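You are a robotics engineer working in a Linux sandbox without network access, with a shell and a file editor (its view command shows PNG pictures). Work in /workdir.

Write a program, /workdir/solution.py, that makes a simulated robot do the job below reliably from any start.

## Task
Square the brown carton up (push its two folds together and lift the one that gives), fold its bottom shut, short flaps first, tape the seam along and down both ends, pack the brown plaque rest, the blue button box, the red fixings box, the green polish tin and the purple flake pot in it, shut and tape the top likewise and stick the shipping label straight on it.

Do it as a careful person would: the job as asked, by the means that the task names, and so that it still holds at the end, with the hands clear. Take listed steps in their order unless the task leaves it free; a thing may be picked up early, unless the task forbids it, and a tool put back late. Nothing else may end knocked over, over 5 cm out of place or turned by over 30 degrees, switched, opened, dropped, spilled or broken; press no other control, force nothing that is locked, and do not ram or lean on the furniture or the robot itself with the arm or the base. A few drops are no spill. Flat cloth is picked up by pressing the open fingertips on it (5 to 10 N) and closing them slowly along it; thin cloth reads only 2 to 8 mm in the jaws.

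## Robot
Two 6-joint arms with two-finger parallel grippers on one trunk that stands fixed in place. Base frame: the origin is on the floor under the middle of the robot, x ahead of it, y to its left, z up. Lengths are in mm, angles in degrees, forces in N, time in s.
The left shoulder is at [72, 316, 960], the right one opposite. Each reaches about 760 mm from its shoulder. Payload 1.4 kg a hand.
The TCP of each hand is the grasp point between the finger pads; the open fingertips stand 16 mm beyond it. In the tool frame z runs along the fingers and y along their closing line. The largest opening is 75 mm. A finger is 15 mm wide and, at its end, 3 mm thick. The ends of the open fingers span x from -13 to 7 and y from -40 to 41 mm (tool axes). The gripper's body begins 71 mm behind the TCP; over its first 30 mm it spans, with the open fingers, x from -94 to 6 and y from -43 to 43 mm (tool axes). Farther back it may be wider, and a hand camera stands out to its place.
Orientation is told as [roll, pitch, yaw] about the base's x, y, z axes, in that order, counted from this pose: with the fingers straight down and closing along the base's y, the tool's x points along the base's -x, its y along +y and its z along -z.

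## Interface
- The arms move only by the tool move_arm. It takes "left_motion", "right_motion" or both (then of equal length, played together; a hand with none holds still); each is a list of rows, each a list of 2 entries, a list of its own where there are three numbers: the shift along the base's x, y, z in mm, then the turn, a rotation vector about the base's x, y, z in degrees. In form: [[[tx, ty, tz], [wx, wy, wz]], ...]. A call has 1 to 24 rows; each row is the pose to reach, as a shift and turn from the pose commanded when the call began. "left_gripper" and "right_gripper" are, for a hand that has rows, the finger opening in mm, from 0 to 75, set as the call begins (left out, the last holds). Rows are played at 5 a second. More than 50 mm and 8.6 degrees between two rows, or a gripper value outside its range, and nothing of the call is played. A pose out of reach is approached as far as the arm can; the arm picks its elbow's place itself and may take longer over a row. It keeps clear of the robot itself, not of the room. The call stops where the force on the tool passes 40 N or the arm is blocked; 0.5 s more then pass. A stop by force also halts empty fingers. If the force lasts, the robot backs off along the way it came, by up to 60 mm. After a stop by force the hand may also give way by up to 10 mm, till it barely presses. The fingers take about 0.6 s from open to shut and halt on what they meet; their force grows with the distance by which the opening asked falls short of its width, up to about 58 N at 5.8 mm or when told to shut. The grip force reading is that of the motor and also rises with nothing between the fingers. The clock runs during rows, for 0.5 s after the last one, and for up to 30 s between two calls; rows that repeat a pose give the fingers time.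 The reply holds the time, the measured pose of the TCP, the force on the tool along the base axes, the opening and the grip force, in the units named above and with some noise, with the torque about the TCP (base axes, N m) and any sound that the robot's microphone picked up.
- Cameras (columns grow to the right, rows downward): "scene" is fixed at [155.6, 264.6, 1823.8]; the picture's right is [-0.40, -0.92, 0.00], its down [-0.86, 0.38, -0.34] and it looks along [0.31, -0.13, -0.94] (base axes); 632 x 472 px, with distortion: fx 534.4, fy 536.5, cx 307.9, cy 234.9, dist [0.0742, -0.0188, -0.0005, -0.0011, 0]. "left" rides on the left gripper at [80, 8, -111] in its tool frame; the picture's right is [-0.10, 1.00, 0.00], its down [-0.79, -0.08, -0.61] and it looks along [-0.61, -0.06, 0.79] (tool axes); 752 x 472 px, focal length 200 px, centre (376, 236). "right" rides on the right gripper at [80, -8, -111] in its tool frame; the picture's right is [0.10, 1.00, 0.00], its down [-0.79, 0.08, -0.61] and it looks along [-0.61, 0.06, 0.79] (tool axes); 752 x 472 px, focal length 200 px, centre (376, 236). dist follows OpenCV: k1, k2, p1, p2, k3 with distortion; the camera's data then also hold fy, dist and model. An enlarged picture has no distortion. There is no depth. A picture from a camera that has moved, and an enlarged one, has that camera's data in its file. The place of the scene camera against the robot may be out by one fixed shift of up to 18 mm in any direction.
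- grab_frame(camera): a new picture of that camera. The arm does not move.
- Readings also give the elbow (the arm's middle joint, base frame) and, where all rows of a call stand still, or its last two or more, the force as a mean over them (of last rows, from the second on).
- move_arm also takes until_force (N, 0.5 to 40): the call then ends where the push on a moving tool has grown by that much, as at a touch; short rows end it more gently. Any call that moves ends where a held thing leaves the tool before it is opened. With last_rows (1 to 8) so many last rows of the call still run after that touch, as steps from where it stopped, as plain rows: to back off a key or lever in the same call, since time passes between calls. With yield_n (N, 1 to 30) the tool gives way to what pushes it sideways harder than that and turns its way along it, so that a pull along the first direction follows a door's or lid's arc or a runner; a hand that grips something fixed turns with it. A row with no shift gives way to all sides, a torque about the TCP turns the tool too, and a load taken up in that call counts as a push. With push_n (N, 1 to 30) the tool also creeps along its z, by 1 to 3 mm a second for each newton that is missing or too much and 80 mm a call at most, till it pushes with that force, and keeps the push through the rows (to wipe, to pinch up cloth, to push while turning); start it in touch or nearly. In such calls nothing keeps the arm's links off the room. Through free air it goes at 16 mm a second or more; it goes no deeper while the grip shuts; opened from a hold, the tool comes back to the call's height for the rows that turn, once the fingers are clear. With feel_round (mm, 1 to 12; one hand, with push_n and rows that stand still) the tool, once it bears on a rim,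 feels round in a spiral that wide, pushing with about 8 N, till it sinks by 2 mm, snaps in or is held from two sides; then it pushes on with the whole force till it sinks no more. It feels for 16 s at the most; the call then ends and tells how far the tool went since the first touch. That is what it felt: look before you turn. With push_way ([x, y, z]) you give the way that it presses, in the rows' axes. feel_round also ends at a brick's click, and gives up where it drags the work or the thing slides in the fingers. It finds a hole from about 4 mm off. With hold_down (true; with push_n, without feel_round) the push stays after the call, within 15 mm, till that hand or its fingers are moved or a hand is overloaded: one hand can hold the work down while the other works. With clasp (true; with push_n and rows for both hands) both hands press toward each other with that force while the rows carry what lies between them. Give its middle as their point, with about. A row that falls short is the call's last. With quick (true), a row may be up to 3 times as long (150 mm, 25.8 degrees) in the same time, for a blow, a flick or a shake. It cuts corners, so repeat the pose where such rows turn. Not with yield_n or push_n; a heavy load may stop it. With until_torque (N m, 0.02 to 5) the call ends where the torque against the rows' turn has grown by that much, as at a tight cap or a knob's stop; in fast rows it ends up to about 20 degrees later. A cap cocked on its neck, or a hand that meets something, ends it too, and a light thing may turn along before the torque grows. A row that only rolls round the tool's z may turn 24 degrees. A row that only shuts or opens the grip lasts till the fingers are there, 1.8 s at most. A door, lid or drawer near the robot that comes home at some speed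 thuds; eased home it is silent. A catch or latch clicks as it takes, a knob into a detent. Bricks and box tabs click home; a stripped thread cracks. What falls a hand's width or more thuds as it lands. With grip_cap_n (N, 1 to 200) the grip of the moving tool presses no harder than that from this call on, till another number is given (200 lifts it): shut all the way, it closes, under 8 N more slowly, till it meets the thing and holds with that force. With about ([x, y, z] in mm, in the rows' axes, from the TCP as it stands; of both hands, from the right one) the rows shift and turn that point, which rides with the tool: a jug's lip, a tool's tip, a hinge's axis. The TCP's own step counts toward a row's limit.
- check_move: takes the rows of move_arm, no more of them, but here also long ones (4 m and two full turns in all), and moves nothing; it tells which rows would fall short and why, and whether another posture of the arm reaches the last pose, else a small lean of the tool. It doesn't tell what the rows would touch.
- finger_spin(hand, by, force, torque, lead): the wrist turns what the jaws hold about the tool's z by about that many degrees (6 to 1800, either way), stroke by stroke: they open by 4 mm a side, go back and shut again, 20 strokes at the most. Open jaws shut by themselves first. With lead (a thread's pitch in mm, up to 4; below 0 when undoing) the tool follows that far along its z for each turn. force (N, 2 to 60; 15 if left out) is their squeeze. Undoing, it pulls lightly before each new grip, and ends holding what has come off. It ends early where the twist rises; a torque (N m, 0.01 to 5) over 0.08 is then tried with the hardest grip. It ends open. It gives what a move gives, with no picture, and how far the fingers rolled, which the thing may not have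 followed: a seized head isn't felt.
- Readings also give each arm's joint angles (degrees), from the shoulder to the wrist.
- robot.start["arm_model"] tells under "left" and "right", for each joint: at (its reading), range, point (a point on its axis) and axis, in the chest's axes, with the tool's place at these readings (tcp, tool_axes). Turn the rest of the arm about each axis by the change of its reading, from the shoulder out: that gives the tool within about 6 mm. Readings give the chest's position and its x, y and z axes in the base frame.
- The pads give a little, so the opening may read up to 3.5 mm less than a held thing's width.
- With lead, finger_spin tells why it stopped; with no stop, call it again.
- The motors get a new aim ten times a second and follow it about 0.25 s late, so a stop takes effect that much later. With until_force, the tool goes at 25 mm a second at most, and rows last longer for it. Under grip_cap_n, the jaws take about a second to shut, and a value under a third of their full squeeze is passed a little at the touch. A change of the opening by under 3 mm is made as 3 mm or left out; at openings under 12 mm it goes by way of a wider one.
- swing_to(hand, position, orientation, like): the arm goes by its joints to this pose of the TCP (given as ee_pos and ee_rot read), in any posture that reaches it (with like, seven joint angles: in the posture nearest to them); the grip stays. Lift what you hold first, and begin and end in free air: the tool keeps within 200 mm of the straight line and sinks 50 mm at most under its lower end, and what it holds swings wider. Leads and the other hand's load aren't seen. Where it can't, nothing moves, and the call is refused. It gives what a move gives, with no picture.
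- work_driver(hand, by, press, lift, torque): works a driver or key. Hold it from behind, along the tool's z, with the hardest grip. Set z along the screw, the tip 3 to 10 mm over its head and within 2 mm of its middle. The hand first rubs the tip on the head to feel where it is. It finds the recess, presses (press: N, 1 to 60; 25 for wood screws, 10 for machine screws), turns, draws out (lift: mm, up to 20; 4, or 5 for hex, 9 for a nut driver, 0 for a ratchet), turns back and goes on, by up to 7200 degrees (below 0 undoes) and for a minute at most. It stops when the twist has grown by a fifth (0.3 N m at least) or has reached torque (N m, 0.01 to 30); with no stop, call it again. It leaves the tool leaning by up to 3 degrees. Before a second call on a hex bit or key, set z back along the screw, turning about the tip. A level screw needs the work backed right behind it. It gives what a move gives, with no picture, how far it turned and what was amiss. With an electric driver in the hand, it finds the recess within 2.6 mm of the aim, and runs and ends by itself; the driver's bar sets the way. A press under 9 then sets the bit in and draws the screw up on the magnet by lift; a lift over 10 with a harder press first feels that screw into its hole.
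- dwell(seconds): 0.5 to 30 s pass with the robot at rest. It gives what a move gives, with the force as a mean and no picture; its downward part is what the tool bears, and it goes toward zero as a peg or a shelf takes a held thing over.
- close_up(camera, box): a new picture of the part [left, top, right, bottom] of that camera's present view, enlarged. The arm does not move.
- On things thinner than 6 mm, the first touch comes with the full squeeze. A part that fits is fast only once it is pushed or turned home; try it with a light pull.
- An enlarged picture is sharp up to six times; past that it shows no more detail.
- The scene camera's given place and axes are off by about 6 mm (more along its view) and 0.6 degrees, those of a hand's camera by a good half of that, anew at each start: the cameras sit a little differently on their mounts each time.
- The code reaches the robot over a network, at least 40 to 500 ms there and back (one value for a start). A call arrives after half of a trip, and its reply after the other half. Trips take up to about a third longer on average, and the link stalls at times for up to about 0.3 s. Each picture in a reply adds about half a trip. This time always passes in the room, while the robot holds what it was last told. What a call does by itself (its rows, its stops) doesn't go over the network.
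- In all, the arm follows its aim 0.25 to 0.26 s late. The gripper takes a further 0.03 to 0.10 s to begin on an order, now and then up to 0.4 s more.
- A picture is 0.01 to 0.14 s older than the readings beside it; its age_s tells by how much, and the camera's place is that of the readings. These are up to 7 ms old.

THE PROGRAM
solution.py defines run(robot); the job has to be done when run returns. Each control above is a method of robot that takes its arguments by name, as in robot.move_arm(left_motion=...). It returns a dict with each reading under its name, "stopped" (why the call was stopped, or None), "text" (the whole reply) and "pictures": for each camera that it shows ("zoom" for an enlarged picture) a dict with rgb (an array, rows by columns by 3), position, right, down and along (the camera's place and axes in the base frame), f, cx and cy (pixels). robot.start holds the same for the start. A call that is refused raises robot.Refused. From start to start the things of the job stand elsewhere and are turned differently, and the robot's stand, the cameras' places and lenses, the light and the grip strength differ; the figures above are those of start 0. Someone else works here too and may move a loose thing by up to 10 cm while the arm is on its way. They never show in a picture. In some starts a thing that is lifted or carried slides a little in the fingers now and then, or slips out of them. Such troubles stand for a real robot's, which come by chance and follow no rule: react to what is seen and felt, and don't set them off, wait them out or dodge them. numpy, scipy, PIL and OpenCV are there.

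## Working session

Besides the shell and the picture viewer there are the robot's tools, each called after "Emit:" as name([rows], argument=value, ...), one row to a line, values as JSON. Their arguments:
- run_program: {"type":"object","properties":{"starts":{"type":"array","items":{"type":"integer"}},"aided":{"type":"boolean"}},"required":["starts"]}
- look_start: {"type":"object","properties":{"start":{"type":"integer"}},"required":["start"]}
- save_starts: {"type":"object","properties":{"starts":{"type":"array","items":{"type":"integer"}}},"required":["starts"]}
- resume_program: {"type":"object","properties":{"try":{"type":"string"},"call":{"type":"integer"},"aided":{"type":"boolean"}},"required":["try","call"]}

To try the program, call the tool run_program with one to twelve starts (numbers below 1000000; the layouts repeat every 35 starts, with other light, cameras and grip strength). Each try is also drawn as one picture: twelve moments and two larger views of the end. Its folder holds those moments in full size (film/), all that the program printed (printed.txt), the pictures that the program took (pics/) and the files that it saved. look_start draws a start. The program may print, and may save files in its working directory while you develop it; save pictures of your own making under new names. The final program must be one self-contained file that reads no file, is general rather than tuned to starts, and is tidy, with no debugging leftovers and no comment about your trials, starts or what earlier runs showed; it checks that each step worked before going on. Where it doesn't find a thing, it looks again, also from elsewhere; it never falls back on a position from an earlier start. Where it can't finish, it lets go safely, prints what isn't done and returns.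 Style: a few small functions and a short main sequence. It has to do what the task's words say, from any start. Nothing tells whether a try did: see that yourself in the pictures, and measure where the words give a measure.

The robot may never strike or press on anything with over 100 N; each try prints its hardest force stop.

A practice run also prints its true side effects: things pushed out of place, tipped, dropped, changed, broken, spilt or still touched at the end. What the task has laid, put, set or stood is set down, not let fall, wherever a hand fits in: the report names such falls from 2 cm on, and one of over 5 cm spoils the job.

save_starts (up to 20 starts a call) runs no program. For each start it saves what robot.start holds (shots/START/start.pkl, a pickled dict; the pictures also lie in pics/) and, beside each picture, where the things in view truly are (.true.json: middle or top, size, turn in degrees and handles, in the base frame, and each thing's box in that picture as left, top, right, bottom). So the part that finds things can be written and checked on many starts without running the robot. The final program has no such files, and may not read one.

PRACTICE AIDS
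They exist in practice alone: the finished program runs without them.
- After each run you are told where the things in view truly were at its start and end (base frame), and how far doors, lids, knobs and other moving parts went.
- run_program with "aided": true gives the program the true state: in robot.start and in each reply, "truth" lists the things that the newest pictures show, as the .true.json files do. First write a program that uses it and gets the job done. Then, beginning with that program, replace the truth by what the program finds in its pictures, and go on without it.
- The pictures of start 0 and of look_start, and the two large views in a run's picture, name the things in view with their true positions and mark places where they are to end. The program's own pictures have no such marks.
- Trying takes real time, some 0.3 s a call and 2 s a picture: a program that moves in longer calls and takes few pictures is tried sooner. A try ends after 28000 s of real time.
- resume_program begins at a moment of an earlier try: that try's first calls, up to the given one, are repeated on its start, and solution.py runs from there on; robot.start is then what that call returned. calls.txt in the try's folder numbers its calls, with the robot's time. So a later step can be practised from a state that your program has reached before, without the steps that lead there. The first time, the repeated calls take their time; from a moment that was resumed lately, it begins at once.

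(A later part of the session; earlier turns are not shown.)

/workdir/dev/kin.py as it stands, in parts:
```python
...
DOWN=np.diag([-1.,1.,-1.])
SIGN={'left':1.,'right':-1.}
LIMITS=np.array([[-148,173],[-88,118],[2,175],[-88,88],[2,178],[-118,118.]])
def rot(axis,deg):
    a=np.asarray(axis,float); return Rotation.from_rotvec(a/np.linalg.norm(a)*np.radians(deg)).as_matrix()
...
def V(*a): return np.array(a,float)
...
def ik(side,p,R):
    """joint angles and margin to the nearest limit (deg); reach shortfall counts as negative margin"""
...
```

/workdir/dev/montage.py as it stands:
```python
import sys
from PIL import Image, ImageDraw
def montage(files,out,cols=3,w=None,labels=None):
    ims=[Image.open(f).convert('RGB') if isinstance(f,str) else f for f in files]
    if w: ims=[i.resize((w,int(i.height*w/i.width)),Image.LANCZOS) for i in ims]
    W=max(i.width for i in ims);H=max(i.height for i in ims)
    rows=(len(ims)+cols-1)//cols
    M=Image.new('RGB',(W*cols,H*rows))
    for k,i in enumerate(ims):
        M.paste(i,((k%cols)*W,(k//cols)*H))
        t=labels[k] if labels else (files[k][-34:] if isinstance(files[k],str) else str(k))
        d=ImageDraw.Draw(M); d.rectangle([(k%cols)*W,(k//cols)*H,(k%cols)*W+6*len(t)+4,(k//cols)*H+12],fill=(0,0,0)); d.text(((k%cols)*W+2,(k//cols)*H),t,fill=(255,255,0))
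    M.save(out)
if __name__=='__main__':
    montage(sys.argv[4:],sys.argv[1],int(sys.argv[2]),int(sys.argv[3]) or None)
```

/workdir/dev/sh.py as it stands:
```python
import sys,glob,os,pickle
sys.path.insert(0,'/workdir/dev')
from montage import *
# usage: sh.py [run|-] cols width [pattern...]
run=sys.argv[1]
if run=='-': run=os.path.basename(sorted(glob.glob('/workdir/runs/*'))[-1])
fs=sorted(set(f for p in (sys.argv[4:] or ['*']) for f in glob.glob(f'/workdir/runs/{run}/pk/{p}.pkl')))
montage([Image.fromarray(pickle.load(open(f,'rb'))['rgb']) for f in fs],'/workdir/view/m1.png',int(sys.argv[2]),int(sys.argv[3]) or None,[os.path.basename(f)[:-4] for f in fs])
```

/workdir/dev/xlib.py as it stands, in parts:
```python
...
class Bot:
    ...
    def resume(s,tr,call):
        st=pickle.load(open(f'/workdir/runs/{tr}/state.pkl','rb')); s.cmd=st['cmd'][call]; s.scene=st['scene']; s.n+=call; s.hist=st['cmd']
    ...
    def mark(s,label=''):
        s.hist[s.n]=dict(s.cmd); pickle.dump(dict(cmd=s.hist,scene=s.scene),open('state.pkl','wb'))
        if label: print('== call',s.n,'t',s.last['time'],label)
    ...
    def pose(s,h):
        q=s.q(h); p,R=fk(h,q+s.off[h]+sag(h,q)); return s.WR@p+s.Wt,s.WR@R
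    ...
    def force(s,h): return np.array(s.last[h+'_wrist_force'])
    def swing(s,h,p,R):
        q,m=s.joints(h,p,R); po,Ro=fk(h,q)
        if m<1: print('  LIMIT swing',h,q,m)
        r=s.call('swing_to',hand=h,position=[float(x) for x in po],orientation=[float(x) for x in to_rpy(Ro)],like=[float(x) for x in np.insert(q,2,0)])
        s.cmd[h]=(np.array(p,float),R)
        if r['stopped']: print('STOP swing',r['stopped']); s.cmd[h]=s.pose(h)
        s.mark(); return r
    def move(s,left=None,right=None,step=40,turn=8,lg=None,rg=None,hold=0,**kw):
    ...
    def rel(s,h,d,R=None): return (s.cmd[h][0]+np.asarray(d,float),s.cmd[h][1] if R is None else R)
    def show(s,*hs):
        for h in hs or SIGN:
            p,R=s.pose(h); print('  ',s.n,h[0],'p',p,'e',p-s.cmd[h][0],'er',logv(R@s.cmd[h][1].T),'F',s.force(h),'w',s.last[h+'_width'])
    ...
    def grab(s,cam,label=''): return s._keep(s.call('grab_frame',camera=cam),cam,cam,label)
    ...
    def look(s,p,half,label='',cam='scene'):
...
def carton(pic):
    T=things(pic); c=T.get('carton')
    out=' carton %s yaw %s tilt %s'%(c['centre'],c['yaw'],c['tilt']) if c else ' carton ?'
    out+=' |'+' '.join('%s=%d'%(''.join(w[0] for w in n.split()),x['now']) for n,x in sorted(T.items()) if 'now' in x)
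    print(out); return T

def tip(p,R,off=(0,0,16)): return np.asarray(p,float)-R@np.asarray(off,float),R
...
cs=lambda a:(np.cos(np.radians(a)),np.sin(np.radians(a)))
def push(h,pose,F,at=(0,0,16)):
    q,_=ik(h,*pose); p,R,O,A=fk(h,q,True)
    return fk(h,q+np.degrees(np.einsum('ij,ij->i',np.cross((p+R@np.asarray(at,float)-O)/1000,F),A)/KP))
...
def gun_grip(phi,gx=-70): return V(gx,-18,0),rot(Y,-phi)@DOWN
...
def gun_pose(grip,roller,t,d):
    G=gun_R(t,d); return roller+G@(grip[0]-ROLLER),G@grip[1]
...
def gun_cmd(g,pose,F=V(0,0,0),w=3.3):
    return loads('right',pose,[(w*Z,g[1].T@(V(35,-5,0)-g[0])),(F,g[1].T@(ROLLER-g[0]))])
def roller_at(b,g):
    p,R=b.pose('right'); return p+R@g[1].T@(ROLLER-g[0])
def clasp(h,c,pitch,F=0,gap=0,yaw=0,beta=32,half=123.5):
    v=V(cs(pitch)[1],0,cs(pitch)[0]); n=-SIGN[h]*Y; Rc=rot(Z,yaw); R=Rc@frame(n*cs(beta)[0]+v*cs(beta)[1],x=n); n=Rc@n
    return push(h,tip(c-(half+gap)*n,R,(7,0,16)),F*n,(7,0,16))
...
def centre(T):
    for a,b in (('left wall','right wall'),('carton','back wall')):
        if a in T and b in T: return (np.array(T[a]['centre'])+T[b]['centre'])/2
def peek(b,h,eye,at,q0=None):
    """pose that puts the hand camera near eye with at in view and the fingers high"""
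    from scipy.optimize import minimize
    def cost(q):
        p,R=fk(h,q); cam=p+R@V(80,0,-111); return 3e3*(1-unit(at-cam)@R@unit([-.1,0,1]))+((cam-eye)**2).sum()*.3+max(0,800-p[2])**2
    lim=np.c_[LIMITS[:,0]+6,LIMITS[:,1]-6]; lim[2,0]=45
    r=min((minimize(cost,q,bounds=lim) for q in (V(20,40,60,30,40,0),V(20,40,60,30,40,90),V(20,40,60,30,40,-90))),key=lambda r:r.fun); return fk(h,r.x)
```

View /workdir/start0/pics/000_scene.png

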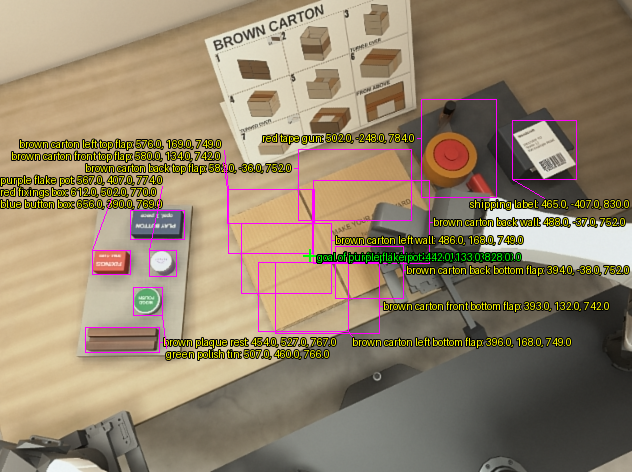

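```bash
cd /workdir/dev; cat > t9.py <<'E'
from xlib import *
import itertools
def marg(q): return min((q-LIMITS[:,0]).min(),(LIMITS[:,1]-q).min(),(q[2]-42)*.6)
PTS=((-136,-52,(-18,-10)),(-136,-10,(-30,-10)),(-112,12,(-60,-42)),(0,12,(-60,-42)),(115,12,(-60,-42)),(136,-10,(-70,-45)),(136,-55,(-70,-45)),(136,-55,(-35,-33)))
for top in (929,850):
 for cx,cy in ((400,-60),(430,-60),(430,-100),(455,-100),(470,-100)):
  res=[]
  for phi,a in itertools.product((10,20,30,40),range(70,125,10)):
    t=V(-cs(a)[1],cs(a)[0],0); c=V(cx,cy,top); Q=[]
    for s,z,ds in PTS:
        best=[]
        for d,lean,yaw in itertools.product(ds,(-6,0,6),(-6,0,6)):
            p,R=gun_pose(gun_grip(phi,-55),V(0,0,0),t,d); M=rot(Z,yaw)@rot(t,lean); q=ik('right',c+s*t+z*Z+M@p,M@R)[0]; best.append((marg(q),np.r_[q,d,lean,yaw]))
        Q.append(max(best,key=lambda b:b[0]))
    res.append((min(q[0] for q in Q),phi,a,Q))
  res.sort(key=lambda r:-r[0])
  for r in res[:2]: print(top,cx,cy,'phi,a',r[1],r[2],np.array([q[0] for q in r[3]]))
  if (cx,cy)==(430,-100):
    for q in res[0][3]: print('      ',q[1])
E
time python t9.py
```

```text
929 400 -60 phi,a 40 100 [15.  23.5 37.9 33.6 31.9 31.  22.6 30.6]
929 400 -60 phi,a 30 100 [13.9 22.5 32.1 31.7 32.4 31.2 22.2 29. ]
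929 430 -60 phi,a 30 100 [14.  18.7 33.4 31.5 32.  31.9 25.3 33.3]
929 430 -60 phi,a 20 100 [11.5 16.7 26.5 25.2 25.8 25.2 20.7 22.9]
929 430 -100 phi,a 30 90 [16.4 21.5 32.  31.2 24.3 22.  18.2 22.8]
929 430 -100 phi,a 20 90 [15.8 22.  27.9 26.2 24.7 22.5 16.7 20.5]
       [  1.2  36.3  69.3  49.9  24.8  97.2 -18.   -6.    0. ]
       [  8.1  22.3  77.9  45.   39.4  96.3 -30.    6.    0. ]
       [  6.7   9.4  95.4  38.4  35.1  83.9 -42.    6.    6. ]
       [  9.1 -30.8 143.8  12.5  35.8  83.8 -60.    6.    6. ]
       [  8.7 -44.9 138.3  41.4  31.8  93.7 -42.    0.    6. ]
       [ 10.7 -56.5 148.3  38.1  33.5  96.  -45.    0.    6. ]
       [ 21.9 -57.3 155.4  29.9  45.9  99.8 -45.    6.    6. ]
       [  9.3 -40.3 146.3  36.5  31.9  95.2 -33.    0.    6. ]
929 455 -100 phi,a 20 90 [11.9 19.6 27.4 27.4 26.3 25.9 19.8 23.6]
929 455 -100 phi,a 40 90 [11.1 19.1 34.4 31.1 25.2 23.8 19.7 26.7]
929 470 -100 phi,a 40 90 [11.1 19.  34.7 31.7 25.6 24.3 21.2 27.1]
929 470 -100 phi,a 30 90 [ 9.9 18.2 30.7 32.6 27.  25.7 23.2 25.9]
850 400 -60 phi,a 40 110 [17.4 26.3 38.  39.5 30.5 26.4 23.  30.5]
850 400 -60 phi,a 30 110 [16.7 27.9 33.2 33.  26.6 22.4 21.8 28.5]
850 430 -60 phi,a 20 100 [13.5 21.8 26.5 25.2 22.1 18.9 12.6 22.4]
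850 430 -60 phi,a 30 100 [15.2 25.2 33.4 30.9 28.5 17.9 10.3 22.7]
850 430 -100 phi,a 20 100 [18.7 25.1 25.9 25.6 20.5 18.8 21.  21.3]
850 430 -100 phi,a 30 100 [20.2 24.1 31.6 31.2 27.1 23.9 18.6 26.7]
       [  6.   45.6  73.7  37.7  20.7  95.3 -18.    0.   -6. ]
       [  9.   31.1  88.4  28.2  27.7  92.9 -30.    6.   -6. ]
       [  9.1  16.6 110.8  11.2  27.9  89.6 -42.    6.   -6. ]
       [  8.8  -7.  136.6   9.6  27.6  89.  -42.    6.   -6. ]
       [  7.8 -38.8 154.5  24.8  27.   87.4 -42.    6.   -6. ]
       [  1.5 -33.5 156.2  40.1  20.8  60.1 -45.    6.    0. ]
       [-25.7  49.9 151.4  66.   23.  -66.7 -70.   -6.    6. ]
       [  4.2 -17.3 153.3  30.3  23.3  69.1 -33.    6.    0. ]
850 455 -100 phi,a 40 100 [13.3 23.3 37.1 37.1 35.  25.5 19.9 30.3]
850 455 -100 phi,a 30 100 [13.3 23.7 31.5 30.9 29.8 24.8 19.2 28.9]
850 470 -100 phi,a 10 90 [10.5 16.1 22.5 19.1 15.  15.6 10.1 15.6]
850 470 -100 phi,a 40 100 [ 8.4 22.9 37.5 37.  35.8 26.5 19.9 31.9]
real	0m6.678s
user	0m6.592s
sys	0m0.139s
```

```bash
cd /workdir; cat > solution.py <<'E'
import sys; sys.path.insert(0,'/workdir/dev')
from xlib import *
def run(robot):
    b=Bot(robot,29); b.resume('034_start29',96)
    see=lambda l='': carton(b.look(V(430,-50,930),170,l))
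    g=gun_grip(20,-55); c=V(453,-52,929); Rc=rot(Z,7); t=-Rc@X
    p,RL=b.pose('left'); p=p+RL@V(0,0,16); L=lambda F: push('left',tip(p,RL),-10*Z-(F@t)*t*.9); print(Rc.T@(p-c))
    W=lambda s,z,d,F=V(0,0,0): gun_cmd(g,gun_pose(g,c+s*t+z*Z,t,d),F,3.7)
    def go(P,step=10,left=True):
        r=b.move(right=[W(*a) for a in P],left=[L(a[3]) for a in P] if left else None,step=step,turn=4); print(P[-1][:3],Rc.T@(roller_at(b,g)-c),b.force('right'),b.force('left'),b.q('right'))
    b.swing('right',*gun_cmd(g,gun_pose(g,V(560,-230,950),rot(Z,-15)@t,-45)))
    O=0*t; N=6
    b.move(right=W(-160,30,-40)); go([(-150,-50,-16,O)],15); see(); b.mark('at wall')
    go([(-135,-50,-16,N*t)],5); go([(-135,-10,-22,N*t)],5); see()
    go([(-138,-10,-22,O),(-138,18,-30,O),(-112,20,-35,O)]); go([(-112,12,-35,-N*Z)],5); go([(-20,12,-40,-N*Z)]); see(); b.mark('top')
    p=c+Rc@V(0,50,3)
    b.move(left=[b.rel('left',V(0,5,30)),tip(p+25*Z,RL),L(O)],step=15)
    go([(112,12,-45,-N*Z)]); see(); b.mark('near')
    go([(112,18,-45,O),(140,18,-52,O),(140,-12,-52,O)]); go([(135,-12,-52,-N*t)],5); go([(135,-60,-52,-N*t)],5); see()
    go([(135,-60,-30,-N*t)],5); go([(160,-60,-30,O),(160,20,-40,O)]); b.mark('cut')
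    b.move(left=[b.rel('left',V(0,20,60)),b.rel('left',V(0,200,90))],right=b.rel('right',V(60,-150,20))); see(); b.mark('done')
    b.swing('left',*peek(b,'left',V(660,200,900),V(560,-50,890))); b.look(V(560,-50,910),120,cam='left')
    b.swing('left',*peek(b,'left',V(200,150,960),V(330,-60,890))); b.look(V(330,-60,900),120,cam='left')
E
```

```text
(no output)
```

Emit:
resume_program(try="034_start29", call=96, aided=true)

```text
start 29: the program ran to its end; ended at 247 s after 26 calls; force stops 0; side effects: pk gun is still touched; picture: runs/039_start29/film.png
truly, at the start (base frame, mm): brown carton middle [428.0, 80.0, 742.0], turned -85.0 degrees; brown plaque rest middle [417.0, 469.0, 767.0], turned 58.0 degrees; brown carton inside top [383.0, 76.0, 828.0], turned -85.0 degrees; blue button box middle [598.0, 305.0, 769.0], turned 58.0 degrees; red fixings box middle [570.0, 422.0, 770.0], turned 58.0 degrees; green polish tin middle [460.0, 396.0, 766.0], turned 58.0 degrees; purple flake pot middle [512.0, 334.0, 774.0], turned 58.0 degrees; shipping label middle [463.0, -480.0, 830.0], turned -92.0 degrees; label feeder middle [489.0, -481.0, 792.0], turned -92.0 degrees; packing board middle [510.0, -410.0, 747.0], turned -92.0 degrees; red tape gun middle [511.0, -325.0, 784.0], turned -2.0 degrees; brown carton right bottom flap middle [357.0, -133.0, 745.0], turned to -0.0 degrees (shut 90.0, open 0.0); brown carton back bottom flap middle [350.0, -98.0, 752.0], turned to 0.0 degrees (shut 90.0, open 0.0); brown carton right wall middle [447.0, -125.0, 745.0], turned to 2.0 degrees (shut 90.0, open 0.0); brown carton back wall middle [444.0, -89.0, 752.0], turned to 178.0 degrees (shut 90.0, open 0.0); order board middle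 [522.0, 392.0, 747.0], turned 58.0 degrees
truly, at the end (base frame, mm): brown carton middle [522.0, -89.0, 876.0], turned -6.0 degrees; brown plaque rest middle [417.0, 469.0, 767.0], turned 58.0 degrees; brown carton inside top [531.0, -2.0, 921.0], turned -6.0 degrees; blue button box middle [598.0, 305.0, 769.0], turned 58.0 degrees; red fixings box middle [570.0, 422.0, 770.0], turned 58.0 degrees; green polish tin middle [460.0, 396.0, 766.0], turned 58.0 degrees; purple flake pot middle [512.0, 334.0, 774.0], turned 58.0 degrees; shipping label middle [463.0, -480.0, 830.0], turned -92.0 degrees; red tape gun middle [258.0, -142.0, 1093.0], turned 5.0 degrees; brown carton left wall middle [407.0, 11.0, 876.0], turned to 92.1 degrees (shut 90.0, open 0.0); brown carton left bottom flap middle [450.0, 8.0, 923.0], turned to 90.0 degrees (shut 90.0, open 0.0); brown carton left top flap middle [407.0, 11.0, 787.0], turned to 0.3 degrees (shut 90.0, open 0.0); brown carton back bottom flap middle [530.0, 42.0, 927.0], turned to 90.3 degrees (shut 90.0, open 0.0); brown carton back wall middle [534.0, 85.0, 876.0], turned to 87.9 degrees (shut 90.0, open 0.0); brown carton front bottom flap middle [527.0, -46.0, 927.0], turned to 90.2 degrees (shut 90.0, open 0.0); brown carton back top flap middle [534.0, 83.0, 783.0], turned to 1.6 degrees (shut 90.0, open 0.0)
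truly, parts that move: brown carton right bottom flap turns from 90 (shut) to 0 (open) degrees: -0 at the start, -0 to 90 on the way, 90 at the end; brown carton back bottom flap turns from 90 (shut) to 0 (open) degrees: 0 at the start, 0 to 90.3 on the way, 90.3 at the end; brown carton right wall turns from 90 (shut) to 0 (open) degrees: 2 at the start, 2 to 92.1 on the way, 92.1 at the end; brown carton back wall turns from 90 (shut) to 0 (open) degrees: 178 at the start, 87.9 to 178 on the way, 87.9 at the end; brown carton left bottom flap turns from 90 (shut) to 0 (open) degrees: 90 at the start, 90 to 90 on the way, 90 at the end; brown carton left wall turns from 90 (shut) to 0 (open) degrees: 92.1 at the start, 92 to 92.1 on the way, 92.1 at the end; brown carton front bottom flap turns from 90 (shut) to 0 (open) degrees: 90.3 at the start, 90.2 to 90.3 on the way, 90.2 at the end; brown carton left top flap turns from 90 (shut) to 0 (open) degrees: 0.3 at the start, 0.3 to 0.3 on the way, 0.3 at the end
```

```bash
cd /workdir; ./L; python dev/sh.py - 4 440
```

```text
/workdir/runs/039_start29
[-73.8  -3.3  -1.8]
  LIMIT right (array([10.1, 66.5, 13.5, 74.1, 19.2, 96.5]), np.float64(-26.460353893225474))
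(-150, -50, -16) [144.2  -5.7 -43.5] [-3.6 -0.7 -3.4] [-0.9  1.9 18.6] [10.  62.5 21.4 70.6 22.4 96.6]
 carton [466.0, -141.0, 876.0] yaw 7.0 tilt 90 |bbf=90 bw=87 fbf=90 lbf=90 ltf=0 lw=92 rbf=90
== call 100 t 204.0 at wall
  LIMIT right (array([10.2, 66.5, 13.5, 75.4, 19. , 97.2]), np.float64(-26.459138454944217))
(-135, -50, -16) [136.6  -2.5 -50.6] [ 7.5  0.1 -4.9] [-9.3  1.  17.5] [10.3 62.3 23.1 70.4 22.3 97.3]
  LIMIT right (array([ 10.8,  62. ,  21.6,  76.2,  17.7, 100.2]), np.float64(-18.416035025282163))
  NOTE 102 ['heard: rip, rip']
(-135, -10, -22) [135.    0.2 -12.8] [11.5  0.3 -2. ] [-7.7  1.6 16.8] [10.8 50.9 37.4 62.9 22.8 96.5]
 carton [466.0, -141.0, 876.0] yaw 7.0 tilt 90 |bbf=90 bw=88 fbf=90 lbf=90 ltf=0 lw=92 rbf=90
  LIMIT right (array([10.3, 50.8, 35.1, 61.9, 19.7, 96.5]), np.float64(-4.889533091227406))
(-112, 20, -35) [108.1  -2.   20.9] [ 4.4 -0.2 -3.8] [ 2.1  0.3 16.6] [10.8 24.9 79.1 34.3 23.  97.2]
  NOTE 105 ['heard: rip']
(-112, 12, -35) [111.5   0.2   9.8] [-1.   0.3  4.2] [ 3.1  1.8 16.5] [10.7 25.8 80.9 31.4 22.2 96.9]
  NOTE 106 ['heard: rip, rip']
(-20, 12, -40) [24.9 -0.1 11.4] [3.5 0.6 2.9] [ 1.9  0.8 17.1] [ 11.9   1.9 114.7  15.1  23.4  96.7]
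 carton [466.0, -141.0, 876.0] yaw 7.0 tilt 90 |bbf=90 bw=88 fbf=90 lbf=90 ltf=0 lw=92 rbf=90
== call 107 t 217.6 top
  NOTE 108 ['heard: rip']
  NOTE 109 ['heard: rip, rip']
(112, 12, -45) [-106.7   -0.7   12.4] [ 2.2 -1.3  3.9] [ 1.6  0.9 13.6] [ 15.5 -34.4 145.2  12.2  26.6 100.4]
 carton [464.0, -131.0, 876.0] yaw 5.0 tilt 90 |bbf=90 bw=88 fbf=90 lbf=90 lw=92 rbf=90 rw=92
== call 110 t 225.5 near
(140, -12, -52) [-145.2   -1.5  -12.4] [ 0.8 -1.7 -3. ] [ 0.9  0.6 14.6] [ 18.6 -50.7 159.6   7.7  30.  103.3]
(135, -12, -52) [-127.9   -8.2   -6.4] [-3.9 -0.6 -5.1] [ 7.2  2.9 14.6] [ 18.2 -48.9 159.2   4.9  31.8 102.4]
  NOTE 113 ['heard: rip']
(135, -60, -52) [-127.4   -4.9  -51. ] [-3.  -2.5 -1.9] [ 7.7  2.4 15.8] [ 18.3 -42.8 168.5 -10.6  31.2 102.6]
 carton [465.0, -133.0, 876.0] yaw 5.0 tilt 90 |bbf=90 bw=88 fbf=90 lbf=90 lw=92 rbf=90 rw=92
  NOTE 115 ['heard: snap']
(135, -60, -30) [-128.5   -0.1  -48.8] [-10.4  -0.1  -4.2] [ 7.2  2.9 14.6] [ 14.4 -23.8 145.6  11.6  24.6 105.5]
(160, 20, -40) [-159.9    0.    25.4] [-0.8  0.4 -6.4] [ 2.  -1.2 13.4] [ 17.5 -43.7 142.   26.2  27.8 106.2]
== call 116 t 240.6 cut
  LIMIT right (array([-26.9,   4.2, 105.4, 128.1,  25. , -15.5]), np.float64(-40.10770565699664))
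  NOTE 117 ['right hand out of reach, approached as far as the arm can: row 3 (row 3: joint 4 at its end (1 is at the shoulder); short by 25.0 mm and 0.0 degrees)']
 carton [465.0, -121.0, 876.0] yaw 6.0 tilt 90 |bbf=90 btf=2 bw=87 fbf=90 lbf=90 lw=92 rbf=90
== call 118 t 242.0 done
09:48:49
```

View /workdir/view/m1.png

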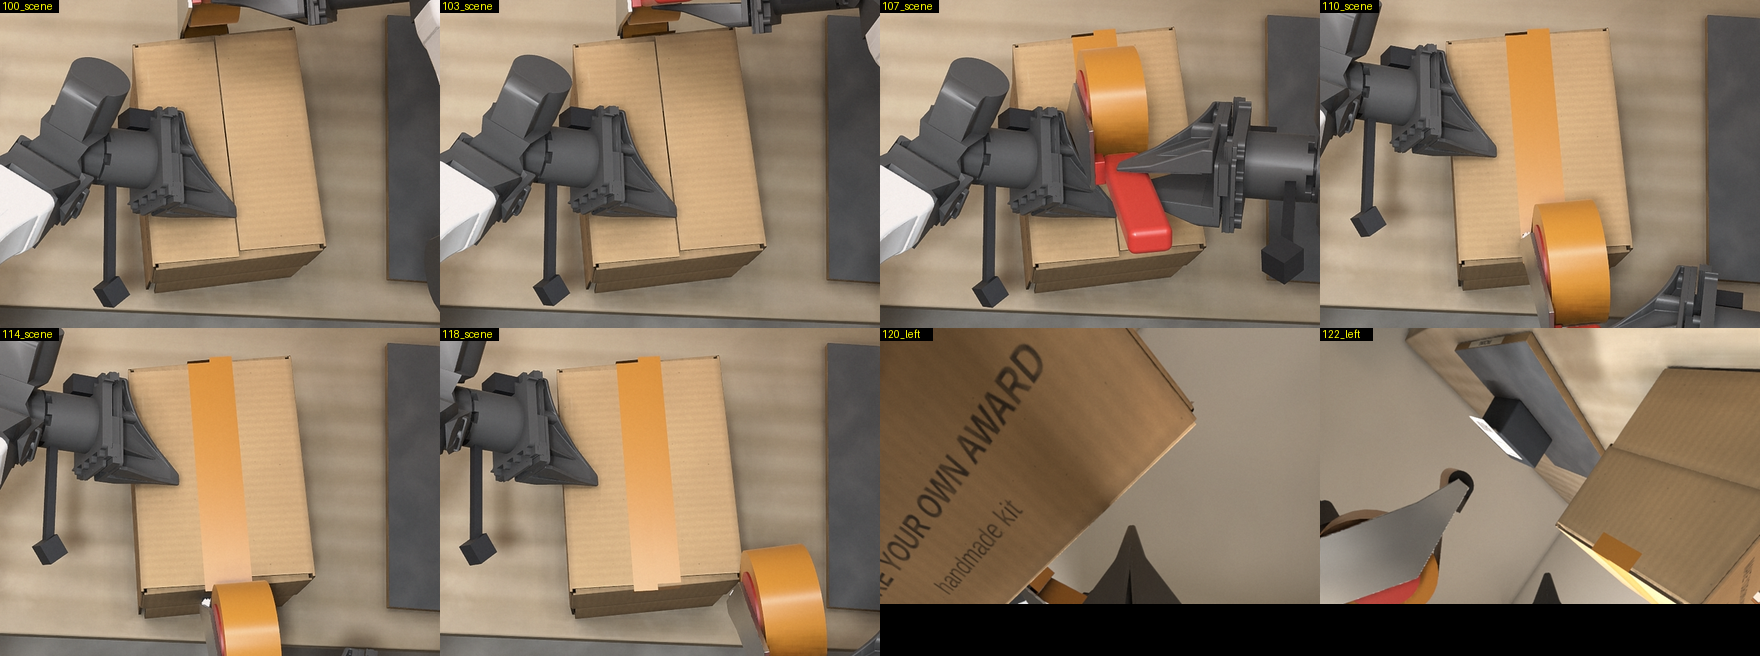

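```bash
cd /workdir; python dev/sh.py - 2 800 118* 122* 120* 114*; ls runs/039_start29/film
```

```text
00_198s.png
01_198s.png
02_198s.png
03_209s.png
04_209s.png
05_222s.png
06_222s.png
07_234s.png
08_234s.png
09_247s.png
10_247s.png
11_247s.png
```

View /workdir/view/m1.png

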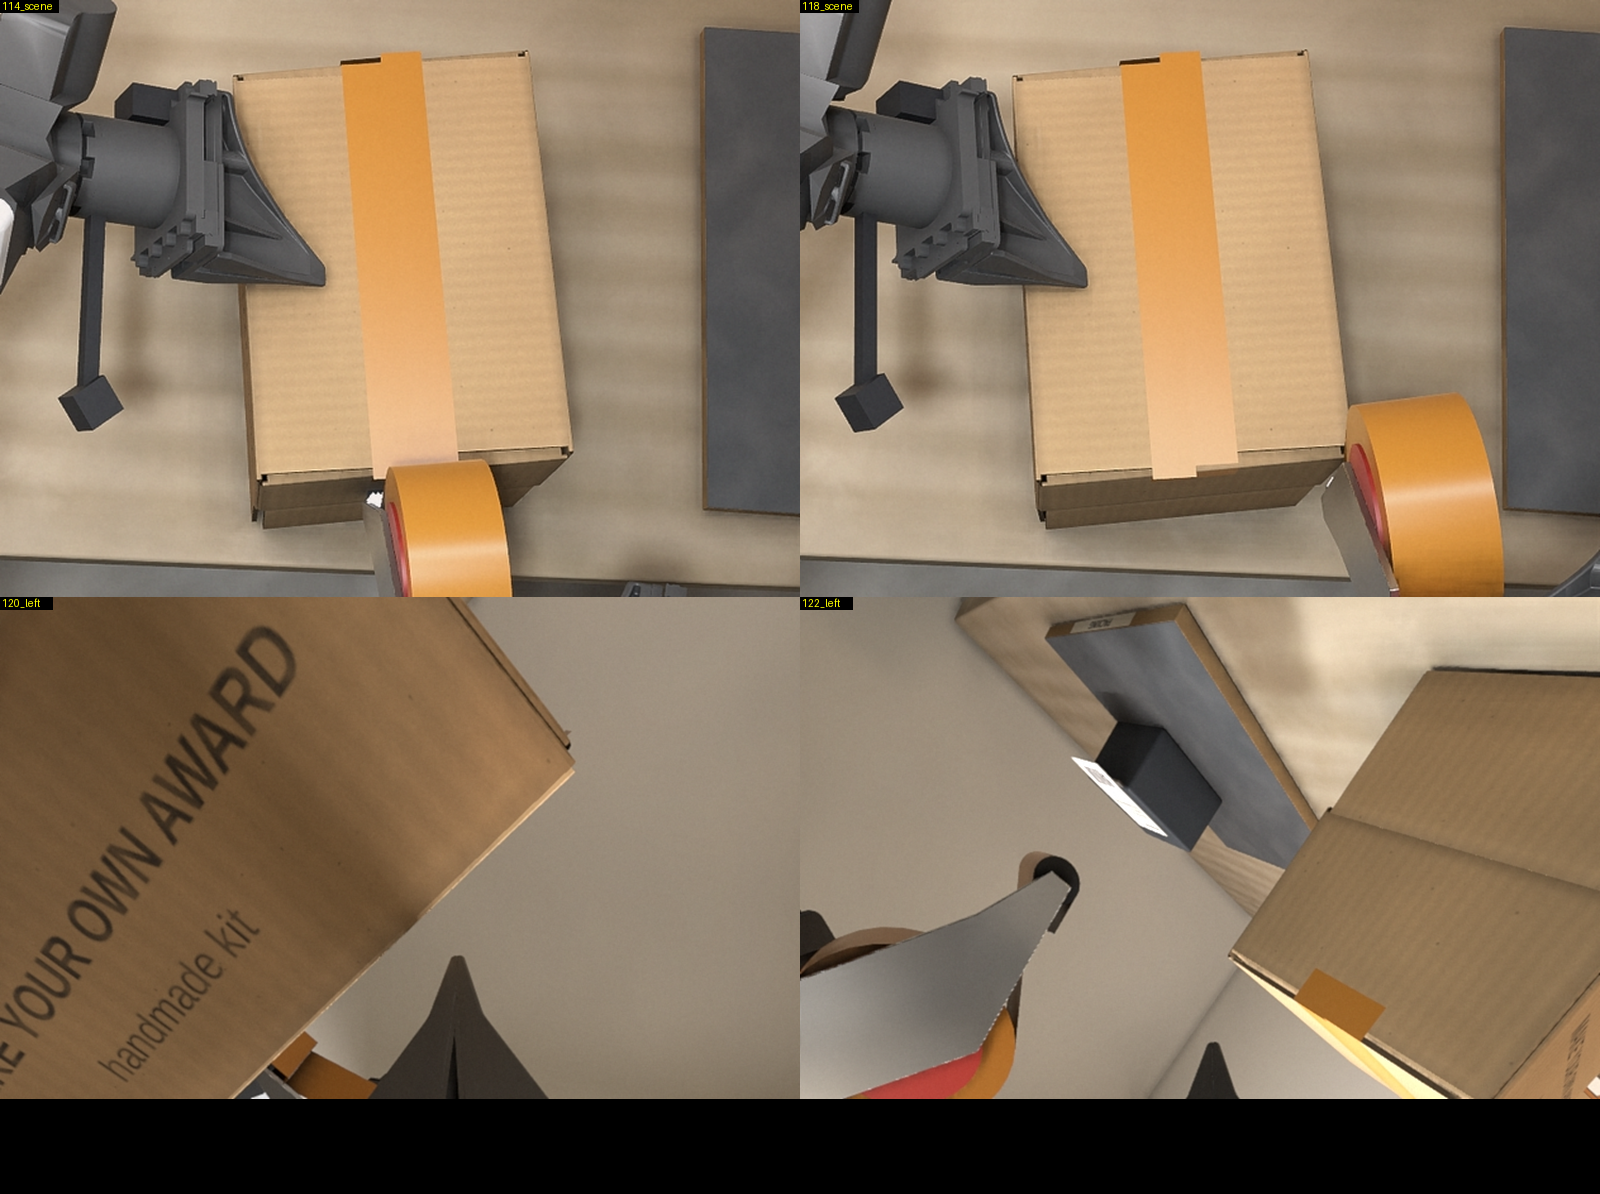

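View /workdir/runs/039_start29/film.png

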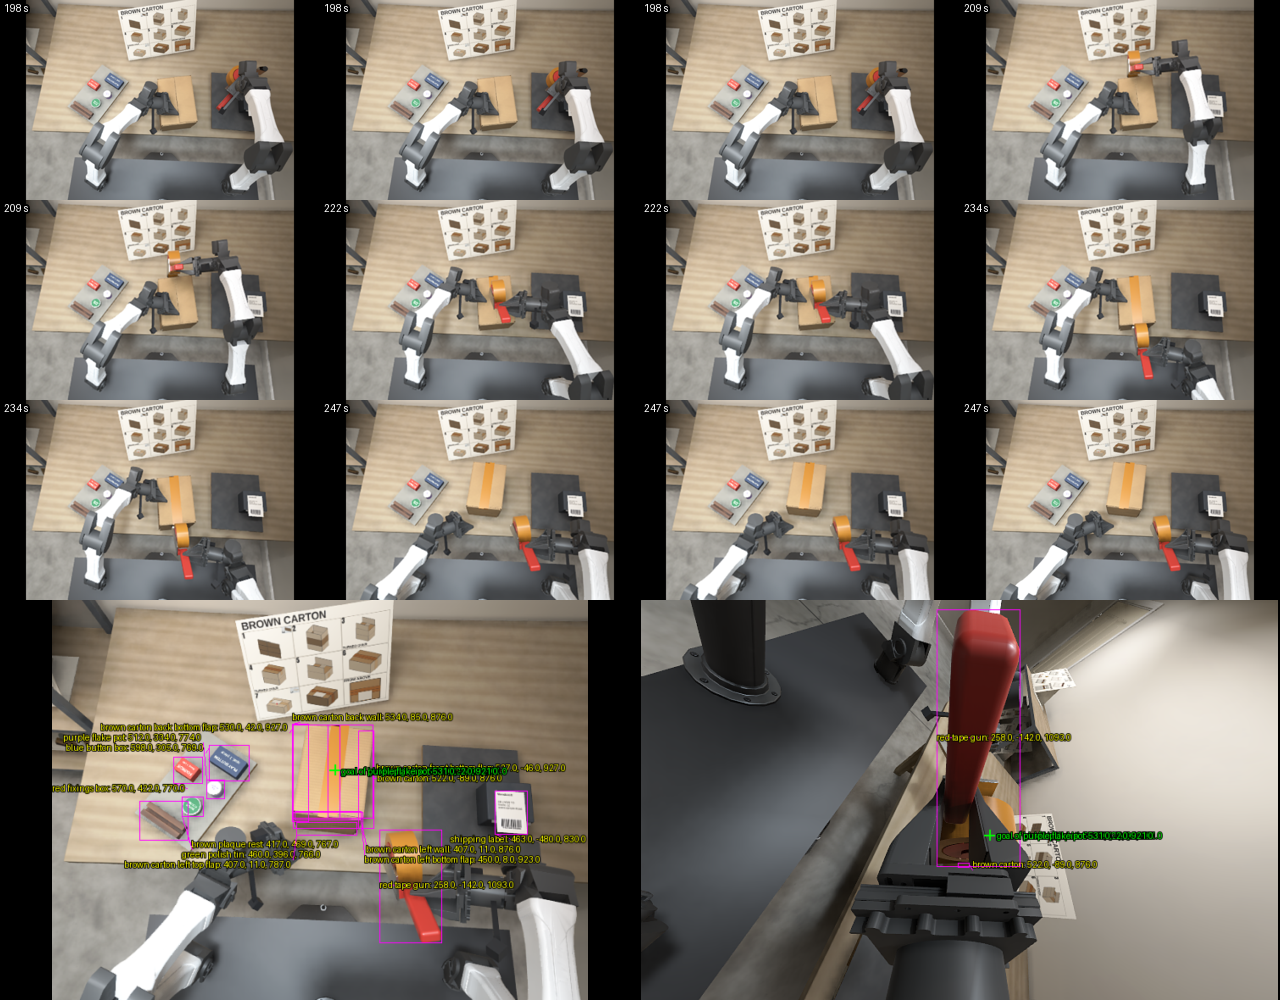

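```bash
cd /workdir; cat >> dev/xlib.py <<'E'
def spin(h,c,a,hn,ha,off,a0=0):
    R=rot(X,-SIGN[h]*45)@DOWN
    R=rot(Z,(a-90)*2/3-10 if h=='right' else 0)@R
    return tip(c+rot(Z,a0+a)@V(hn+off,ha,0)*SIGN[h],R)
E
cat > solution.py <<'E'
import sys; sys.path.insert(0,'/workdir/dev')
from xlib import *
def run(robot):
    b=Bot(robot,29); b.resume('039_start29',110)
    see=lambda l='': carton(b.look(V(440,-20,880),250,l))
    g=gun_grip(20,-55); c=V(457,-46,929); Rc=rot(Z,5); t=-Rc@X
    p,RL=b.pose('left'); p=p+RL@V(0,0,16); L=lambda F: push('left',tip(p,RL),-12*Z-(F@t)*t); print(Rc.T@(p-c))
    W=lambda s,z,d,F=V(0,0,0): gun_cmd(g,gun_pose(g,c+s*t+z*Z,t,d),F,3.7)
    def go(P,step=10,left=True):
        r=b.move(right=[W(*a) for a in P],left=[L(a[3]) for a in P] if left else None,step=step,turn=4); print(P[-1][:3],Rc.T@(roller_at(b,g)-c),b.force('right'),b.force('left'),b.q('right'))
    O=0*t; N=8
    go([(112,18,-45,O),(140,18,-52,O),(140,-15,-52,O)]); go([(135,-15,-52,-N*t)],5)
    for z in (-35,-55,-75,-90): go([(135,z,-52,-N*t)],5)
    go([(135,-90,-30,-N*t)],5); go([(160,-90,-30,O),(160,20,-40,O)]); b.mark('cut')
    b.move(left=[b.rel('left',V(0,20,60)),b.rel('left',V(-130,100,60))]); b.look(V(330,-60,880),120,cam='left')
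    b.move(right=W(0,30,-40)); b.move(right=b.rel('right',V(0,-100,0)))
    G=V(511,-325,785); RG=rot(Z,-2); P=(G+RG@g[0],RG@g[1])
    b.swing('right',*gun_cmd(g,(P[0]+Z*180,P[1]))); see()
    b.move(right=gun_cmd(g,(P[0]+Z*20,P[1]))); b.move(right=P,step=8,hold=2); b.show('right'); b.move(rg=50,hold=3); b.move(right=b.rel('right',Z*170)); T=see(); b.mark('gun back')
    c=centre(T); yaw=T['carton']['yaw']; c[2]=910; print(c,yaw)
    def two(f,L,**k): b.move(**{h:[f(h,*x) for x in L] for h in SIGN},**k); b.show()
    for h in SIGN: b.swing(h,*clasp(h,c+30*Z,165,0,50,yaw,55,88.5))
    c1=V(440,0,910)
    two(clasp,[(c,165,0,20,yaw,55,88.5),(c,165,5,0,yaw,55,88.5),(c1,165,5,0,0,55,88.5),(c1,165,0,40,0,55,88.5)],lg=75,rg=75,step=20); T=see(); b.mark('slid')
    b.move(left=[b.rel('left',V(150,0,0)),spin('left',c1,0,123.5,60,25)],right=[b.rel('right',V(-150,0,0)),spin('right',c1,0,123.5,60,25)],lg=0,rg=0); see()
    two(spin,[(c1,a,123.5,60,5) for a in range(0,100,15)]+[(c1,90,123.5,60,40)],step=20); T=see(); b.mark('spun')
    c=centre(T); yaw=(T['carton']['yaw']+180)%180-90; print(c,yaw)
    for k,(z0,dx,z1) in enumerate(((876,0,828),(858,-22,815))):
        c=V(c[0]+dx,c[1],z0)
        two(clasp,[(c,110,0,50,yaw)]); two(clasp,[(c,110,0,25,yaw)],lg=75,rg=75,hold=2)
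        two(clasp,[(c,110,0,0,yaw),(c,110,8,0,yaw)],step=15,hold=2); see()
        two(clasp,[(c+Z*40,110,8,0,yaw),(V(450,0,945),125,8,0,0,35),(V(455,0,935),155,8,0,0,45),(V(460,0,z1+30),200,8,0,0,60)],step=25,turn=6); see()
        two(clasp,[(V(460,0,z1),200,8,0,0,60)],step=10,hold=2)
        two(clasp,[(V(460,0,z1),200,0,0,0,60),(V(460,0,z1+10),200,0,20,0,60),(V(460,0,880),200,0,50,0,50)],step=15); T=see(); b.mark('turned'); c=centre(T); yaw=0; print(c)
    for h in SIGN: b.grab(h)
E
```

```text
(no output)
```

Emit:
resume_program(try="039_start29", call=110, aided=true)

```text
start 29: the program crashed; ended at 277 s after 33 calls; force stops 2, the hardest at 40 N; side effects: carton back is still touched; picture: runs/040_start29/film.png
truly, at the start (base frame, mm): brown carton middle [428.0, 80.0, 742.0], turned -85.0 degrees; brown plaque rest middle [417.0, 469.0, 767.0], turned 58.0 degrees; brown carton inside top [383.0, 76.0, 828.0], turned -85.0 degrees; blue button box middle [598.0, 305.0, 769.0], turned 58.0 degrees; red fixings box middle [570.0, 422.0, 770.0], turned 58.0 degrees; green polish tin middle [460.0, 396.0, 766.0], turned 58.0 degrees; purple flake pot middle [512.0, 334.0, 774.0], turned 58.0 degrees; shipping label middle [463.0, -480.0, 830.0], turned -92.0 degrees; label feeder middle [489.0, -481.0, 792.0], turned -92.0 degrees; packing board middle [510.0, -410.0, 747.0], turned -92.0 degrees; red tape gun middle [511.0, -325.0, 784.0], turned -2.0 degrees; brown carton right bottom flap middle [357.0, -133.0, 745.0], turned to -0.0 degrees (shut 90.0, open 0.0); brown carton back bottom flap middle [350.0, -98.0, 752.0], turned to 0.0 degrees (shut 90.0, open 0.0); brown carton right wall middle [447.0, -125.0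, 745.0], turned to 2.0 degrees (shut 90.0, open 0.0); brown carton back wall middle [444.0, -89.0, 752.0], turned to 178.0 degrees (shut 90.0, open 0.0); order board middle [522.0, 392.0, 747.0], turned 58.0 degrees
truly, at the end (base frame, mm): brown carton middle [427.0, -137.0, 876.0], turned 1.0 degrees; brown plaque rest middle [417.0, 469.0, 767.0], turned 58.0 degrees; brown carton inside top [426.0, -50.0, 921.0], turned 1.0 degrees; blue button box middle [598.0, 305.0, 769.0], turned 58.0 degrees; red fixings box middle [570.0, 422.0, 770.0], turned 58.0 degrees; green polish tin middle [460.0, 396.0, 766.0], turned 58.0 degrees; purple flake pot middle [512.0, 334.0, 774.0], turned 58.0 degrees; shipping label middle [463.0, -480.0, 830.0], turned -92.0 degrees; brown carton left wall middle [301.0, -51.0, 876.0], turned to 92.1 degrees (shut 90.0, open 0.0); brown carton left bottom flap middle [344.0, -49.0, 923.0], turned to 90.0 degrees (shut 90.0, open 0.0); brown carton back wall middle [419.0, 37.0, 876.0], turned to 87.9 degrees (shut 90.0, open 0.0); brown carton left top flap middle [302.0, -51.0, 787.0], turned to 0.3 degrees (shut 90.0, open 0.0); brown carton right wall middle [545.0, -49.0, 876.0], turned to 92.1 degrees (shut 90.0, open 0.0); brown carton back top flap middle [419.0, 37.0, 783.0], turned to 0.3 degrees (shut 90.0, open 0.0); brown carton back bottom flap middle [420.0, -6.0, 927.0], turned to 90.2 degrees (shut 90.0, open 0.0); brown carton right bottom flap middle [502.0, -51.0, 923.0], turned to 90.0 degrees (shut 90.0, open 0.0)
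truly, parts that move: brown carton right bottom flap turns from 90 (shut) to 0 (open) degrees: -0 at the start, -0 to 90 on the way, 90 at the end; brown carton back bottom flap turns from 90 (shut) to 0 (open) degrees: 0 at the start, 0 to 90.3 on the way, 90.2 at the end; brown carton right wall turns from 90 (shut) to 0 (open) degrees: 2 at the start, 2 to 92.1 on the way, 92.1 at the end; brown carton back wall turns from 90 (shut) to 0 (open) degrees: 178 at the start, 87.9 to 178 on the way, 87.9 at the end; brown carton left bottom flap turns from 90 (shut) to 0 (open) degrees: 90 at the start, 90 to 90 on the way, 90 at the end; brown carton left wall turns from 90 (shut) to 0 (open) degrees: 92.1 at the start, 92 to 92.1 on the way, 92.1 at the end; brown carton front bottom flap turns from 90 (shut) to 0 (open) degrees: 90.3 at the start, 90.2 to 90.3 on the way, 90.2 at the end; brown carton left top flap turns from 90 (shut) to 0 (open) degrees: 0.3 at the start, 0.3 to 0.3 on the way, 0.3 at the end
Traceback (most recent call last):
  File "solution.py", line 32, in run
    two(clasp,[(c+Z*40,110,8,0,yaw),(V(450,0,945),125,8,0,0,35),(V(455,0,935),155,8,0,0,45),(V(460,0,z1+30),200,8,0,0,60)],step=25,turn=6); see()
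    ~~~^^^^^^^^^^^^^^^^^^^^^^^^^^^^^^^^^^^^^^^^^^^^^^^^^^^^^^^^^^^^^^^^^^^^^^^^^^^^^^^^^^^^^^^^^^^^^^^^^^^^^^^^^^^^^^^^^^^^^^^^^^^^^^^^^^^
  File "solution.py", line 21, in two
    def two(f,L,**k): b.move(**{h:[f(h,*x) for x in L] for h in SIGN},**k); b.show()
                      ~~~~~~^^^^^^^^^^^^^^^^^^^^^^^^^^^^^^^^^^^^^^^^^^^^^^
  File "/workdir/dev/xlib.py", line 60, in move
    r=s.call('move_arm',**args)
  File "/workdir/dev/xlib.py", line 16, in call
    r=getattr(s.r,name)(**k)
Refused: row 1 steps farther than a row can; nothing moved
```

```bash
cd /workdir; ./L; python dev/sh.py - 5 380
```

```text
/workdir/runs/040_start29
[-12.1  42.9  -4.7]
(140, -15, -52) [-146.    -3.5  -17. ] [-0.3 -0.4 -2.8] [ 1.9  1.7 19.8] [ 25.3 -50.3 161.2   1.3  38.4 109.2]
  NOTE 112 ['heard: rip']
(135, -15, -52) [-130.8   -8.   -12.6] [-7.5  0.  -5.7] [13.3  4.3 21.5] [ 23.9 -47.9 160.9  -1.8  38.6 108.8]
(135, -35, -52) [-131.1   -5.9  -27.6] [-6.9 -2.1 -0.8] [14.1  4.5 21.8] [ 23.7 -46.  164.2  -7.1  37.8 108.8]
  NOTE 114 ['heard: rip']
(135, -55, -52) [-130.8   -1.9  -46.3] [-6.3 -1.9 -1.3] [13.5  3.7 22. ] [ 24.3 -42.1 168.1 -15.2  37.8 108.9]
(135, -75, -52) [-130.8   -1.9  -68.4] [-7.3 -1.5 -1. ] [12.2  3.9 21.6] [ 24.3 -36.5 172.  -24.4  37.8 108.9]
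  LIMIT right (array([ 23.8, -30.1, 174.3, -43.5,  42. , 104.6]), np.float64(0.7241747627394091))
(135, -90, -52) [-130.4   -1.   -82. ] [-6.2 -2.4 -1.4] [13.5  4.2 21.6] [ 24.2 -30.8 174.7 -33.1  37.5 108.9]
(135, -90, -30) [-134.2   23.8  -56.1] [-18.1  -3.3   2.2] [12.6  4.4 22.3] [ 18.1 -20.  152.1  -8.8  22.2 113.1]
(160, 20, -40) [-161.7    1.    23.3] [ 0.5  1.7 -6.1] [ 1.8 -0.3 19.8] [ 23.9 -45.  144.6  17.7  35.3 114.8]
== call 118 t 245.1 cut
  NOTE 121 ['heard: snap, rip, snap']
 carton [481.0, -124.0, 876.0] yaw 5.0 tilt 90 |bbf=90 btf=1 bw=87 lbf=90 ltf=0 lw=92
   126 r p [ 453.1 -339.7  788.6] e [-2.3  1.3  3.6] er [ 0.1  0.6 -0.2] F [-3.6 -0.3  7.8] w 22.0
 carton [481.0, -124.0, 876.0] yaw 5.0 tilt 90 |bbf=90 btf=1 bw=87 lbf=90 lw=92
== call 129 t 259.7 gun back
[471. -38. 910.] 5.0
   132 l p [440.6 143.3 919.1] e [ 3.  -0.1  0.3] er [ 0.4 -0.4  1. ] F [ 2.   0.2 -0.8] w 74.9
   132 r p [ 440.7 -144.4  918.2] e [ 3.1 -1.  -0.6] er [-0.2 -0.2 -0.7] F [-1.6 -0.5  0. ] w 74.9
 carton [459.0, -88.0, 876.0] yaw 2.0 tilt 90 |bbf=90 btf=1 bw=87 fbf=90 ftf=0 lbf=90 lw=92 rbf=90
== call 133 t 265.9 slid
  LIMIT left (array([ 7.5, 74.1, 13.3, 74.1, 48. , 45.4]), np.float64(-26.681405814953315))
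 carton [423.0, -112.0, 876.0] yaw 6.0 tilt 90 |bbf=90 bw=87 fbf=90 lbf=90 ltf=0 lw=92 rbf=90 rw=92
  LIMIT left (array([11.7, 73.2, 13.3, 78.4, 46.3, 17. ]), np.float64(-26.676695067156174))
  NOTE 136 ['stopped in row 1 (left hand): the force on the tool passed its limit at 40 N (the readings are from after the stop); the commanded pose is now the measured one']
   136 l p [541.7  80.2 891.5] e [0. 0. 0.] er [0. 0. 0.] F [-9.8  1.9 -1.4] w 0.0
   136 r p [278.8 -61.8 920.3] e [0. 0. 0.] er [0. 0. 0.] F [1.1 2.2 0.4] w 0.0
 carton [429.0, -119.0, 876.0] yaw 7.0 tilt 90 |bbf=90 bw=87 fbf=90 lbf=90 ltf=0 lw=92 rbf=90 rw=92
== call 137 t 271.2 spun
[415. -33. 876.] -83.0
  LIMIT left (array([ 19.5,  80.3,  39.1, 128.8,  35. , -56.4]), np.float64(-40.839457864409525))
  LIMIT right (array([ 80.7,   3.4, 150.2,  15. , 155.9, 171.9]), np.float64(-53.862827108579154))
  NOTE 138 ['right hand out of reach, approached as far as the arm can: row 2 (row 2: joint 6 at its end (1 is at the shoulder); short by 10.0 mm and 8.0 degrees)', 'stopped in row 2 (left hand): the force on the tool passed its limit at 40 N (the readings are from after the stop); the commanded pose is now the measured one']
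   138 l p [534.3  80.7 877.3] e [0. 0. 0.] er [0. 0. 0.] F [3.  0.1 0.2] w 0.0
   138 r p [280.8 -63.9 921.3] e [0. 0. 0.] er [0. 0. 0.] F [-0.2 -2.4 -0.1] w 0.0
  LIMIT left (array([ 20.4,  80.4,  39.1, 128.4,  34.2, -55.9]), np.float64(-40.38581399484096))
  LIMIT right (array([ 79.3,   9.2, 147. ,  16. , 158.9, 177.6]), np.float64(-59.643986519009474))
  NOTE 139 ['right hand out of reach, approached as far as the arm can: row 2 (row 2: joint 6 at its end (1 is at the shoulder); short by 9.0 mm and 9.0 degrees)']
   139 l p [508.4  78.8 872.2] e [167.7   3.5 -18.5] er [ 20.4 -24.1  33.1] F [-1.7 -0.7  0. ] w 74.9
   139 r p [272.5 -62.7 912.4] e [0. 0. 0.] er [0. 0. 0.] F [1.5 1.  0.6] w 74.9
  LIMIT left (array([ 22.5,  80.9,  38.9, 129.1,  34.5, -55.4]), np.float64(-41.05983160735971))
  LIMIT right (array([ 76.8,  11. , 147.2,   9.4, 159.2, 172.9]), np.float64(-54.906130618838745))
  NOTE 140 ['right hand out of reach, approached as far as the arm can: row 1 (row 1: joint 6 at its end (1 is at the shoulder); short by 5.0 mm and 7.0 degrees)']
   140 l p [514.2  75.5 867.8] e [182.8   9.  -22.9] er [ 17.2 -27.9  34.8] F [-6.4 -0.9 -1.9] w 74.9
   140 r p [273.9 -63.4 912.4] e [0. 0. 0.] er [0. 0. 0.] F [-0.7 -0.3  1.5] w 74.9
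 carton [427.0, -136.0, 876.0] yaw 1.0 tilt 90 |bbf=90 btf=0 bw=87 lbf=90 ltf=0 lw=92 rbf=90 rw=92
  LIMIT left (array([ 22.5,  77.5,  39.1, 132.1,  34.5, -55.4]), np.float64(-44.1032914924962))
  LIMIT right (array([  77.3,   10.3,  141.1,   23.6,  162.7, -176.6]), np.float64(-58.59727665920971))
  NOTE 142 ['right hand out of reach, approached as far as the arm can: row 1 (row 1: joint 6 at its end (1 is at the shoulder); short by 2.0 mm and 5.0 degrees)']
09:53:43
```

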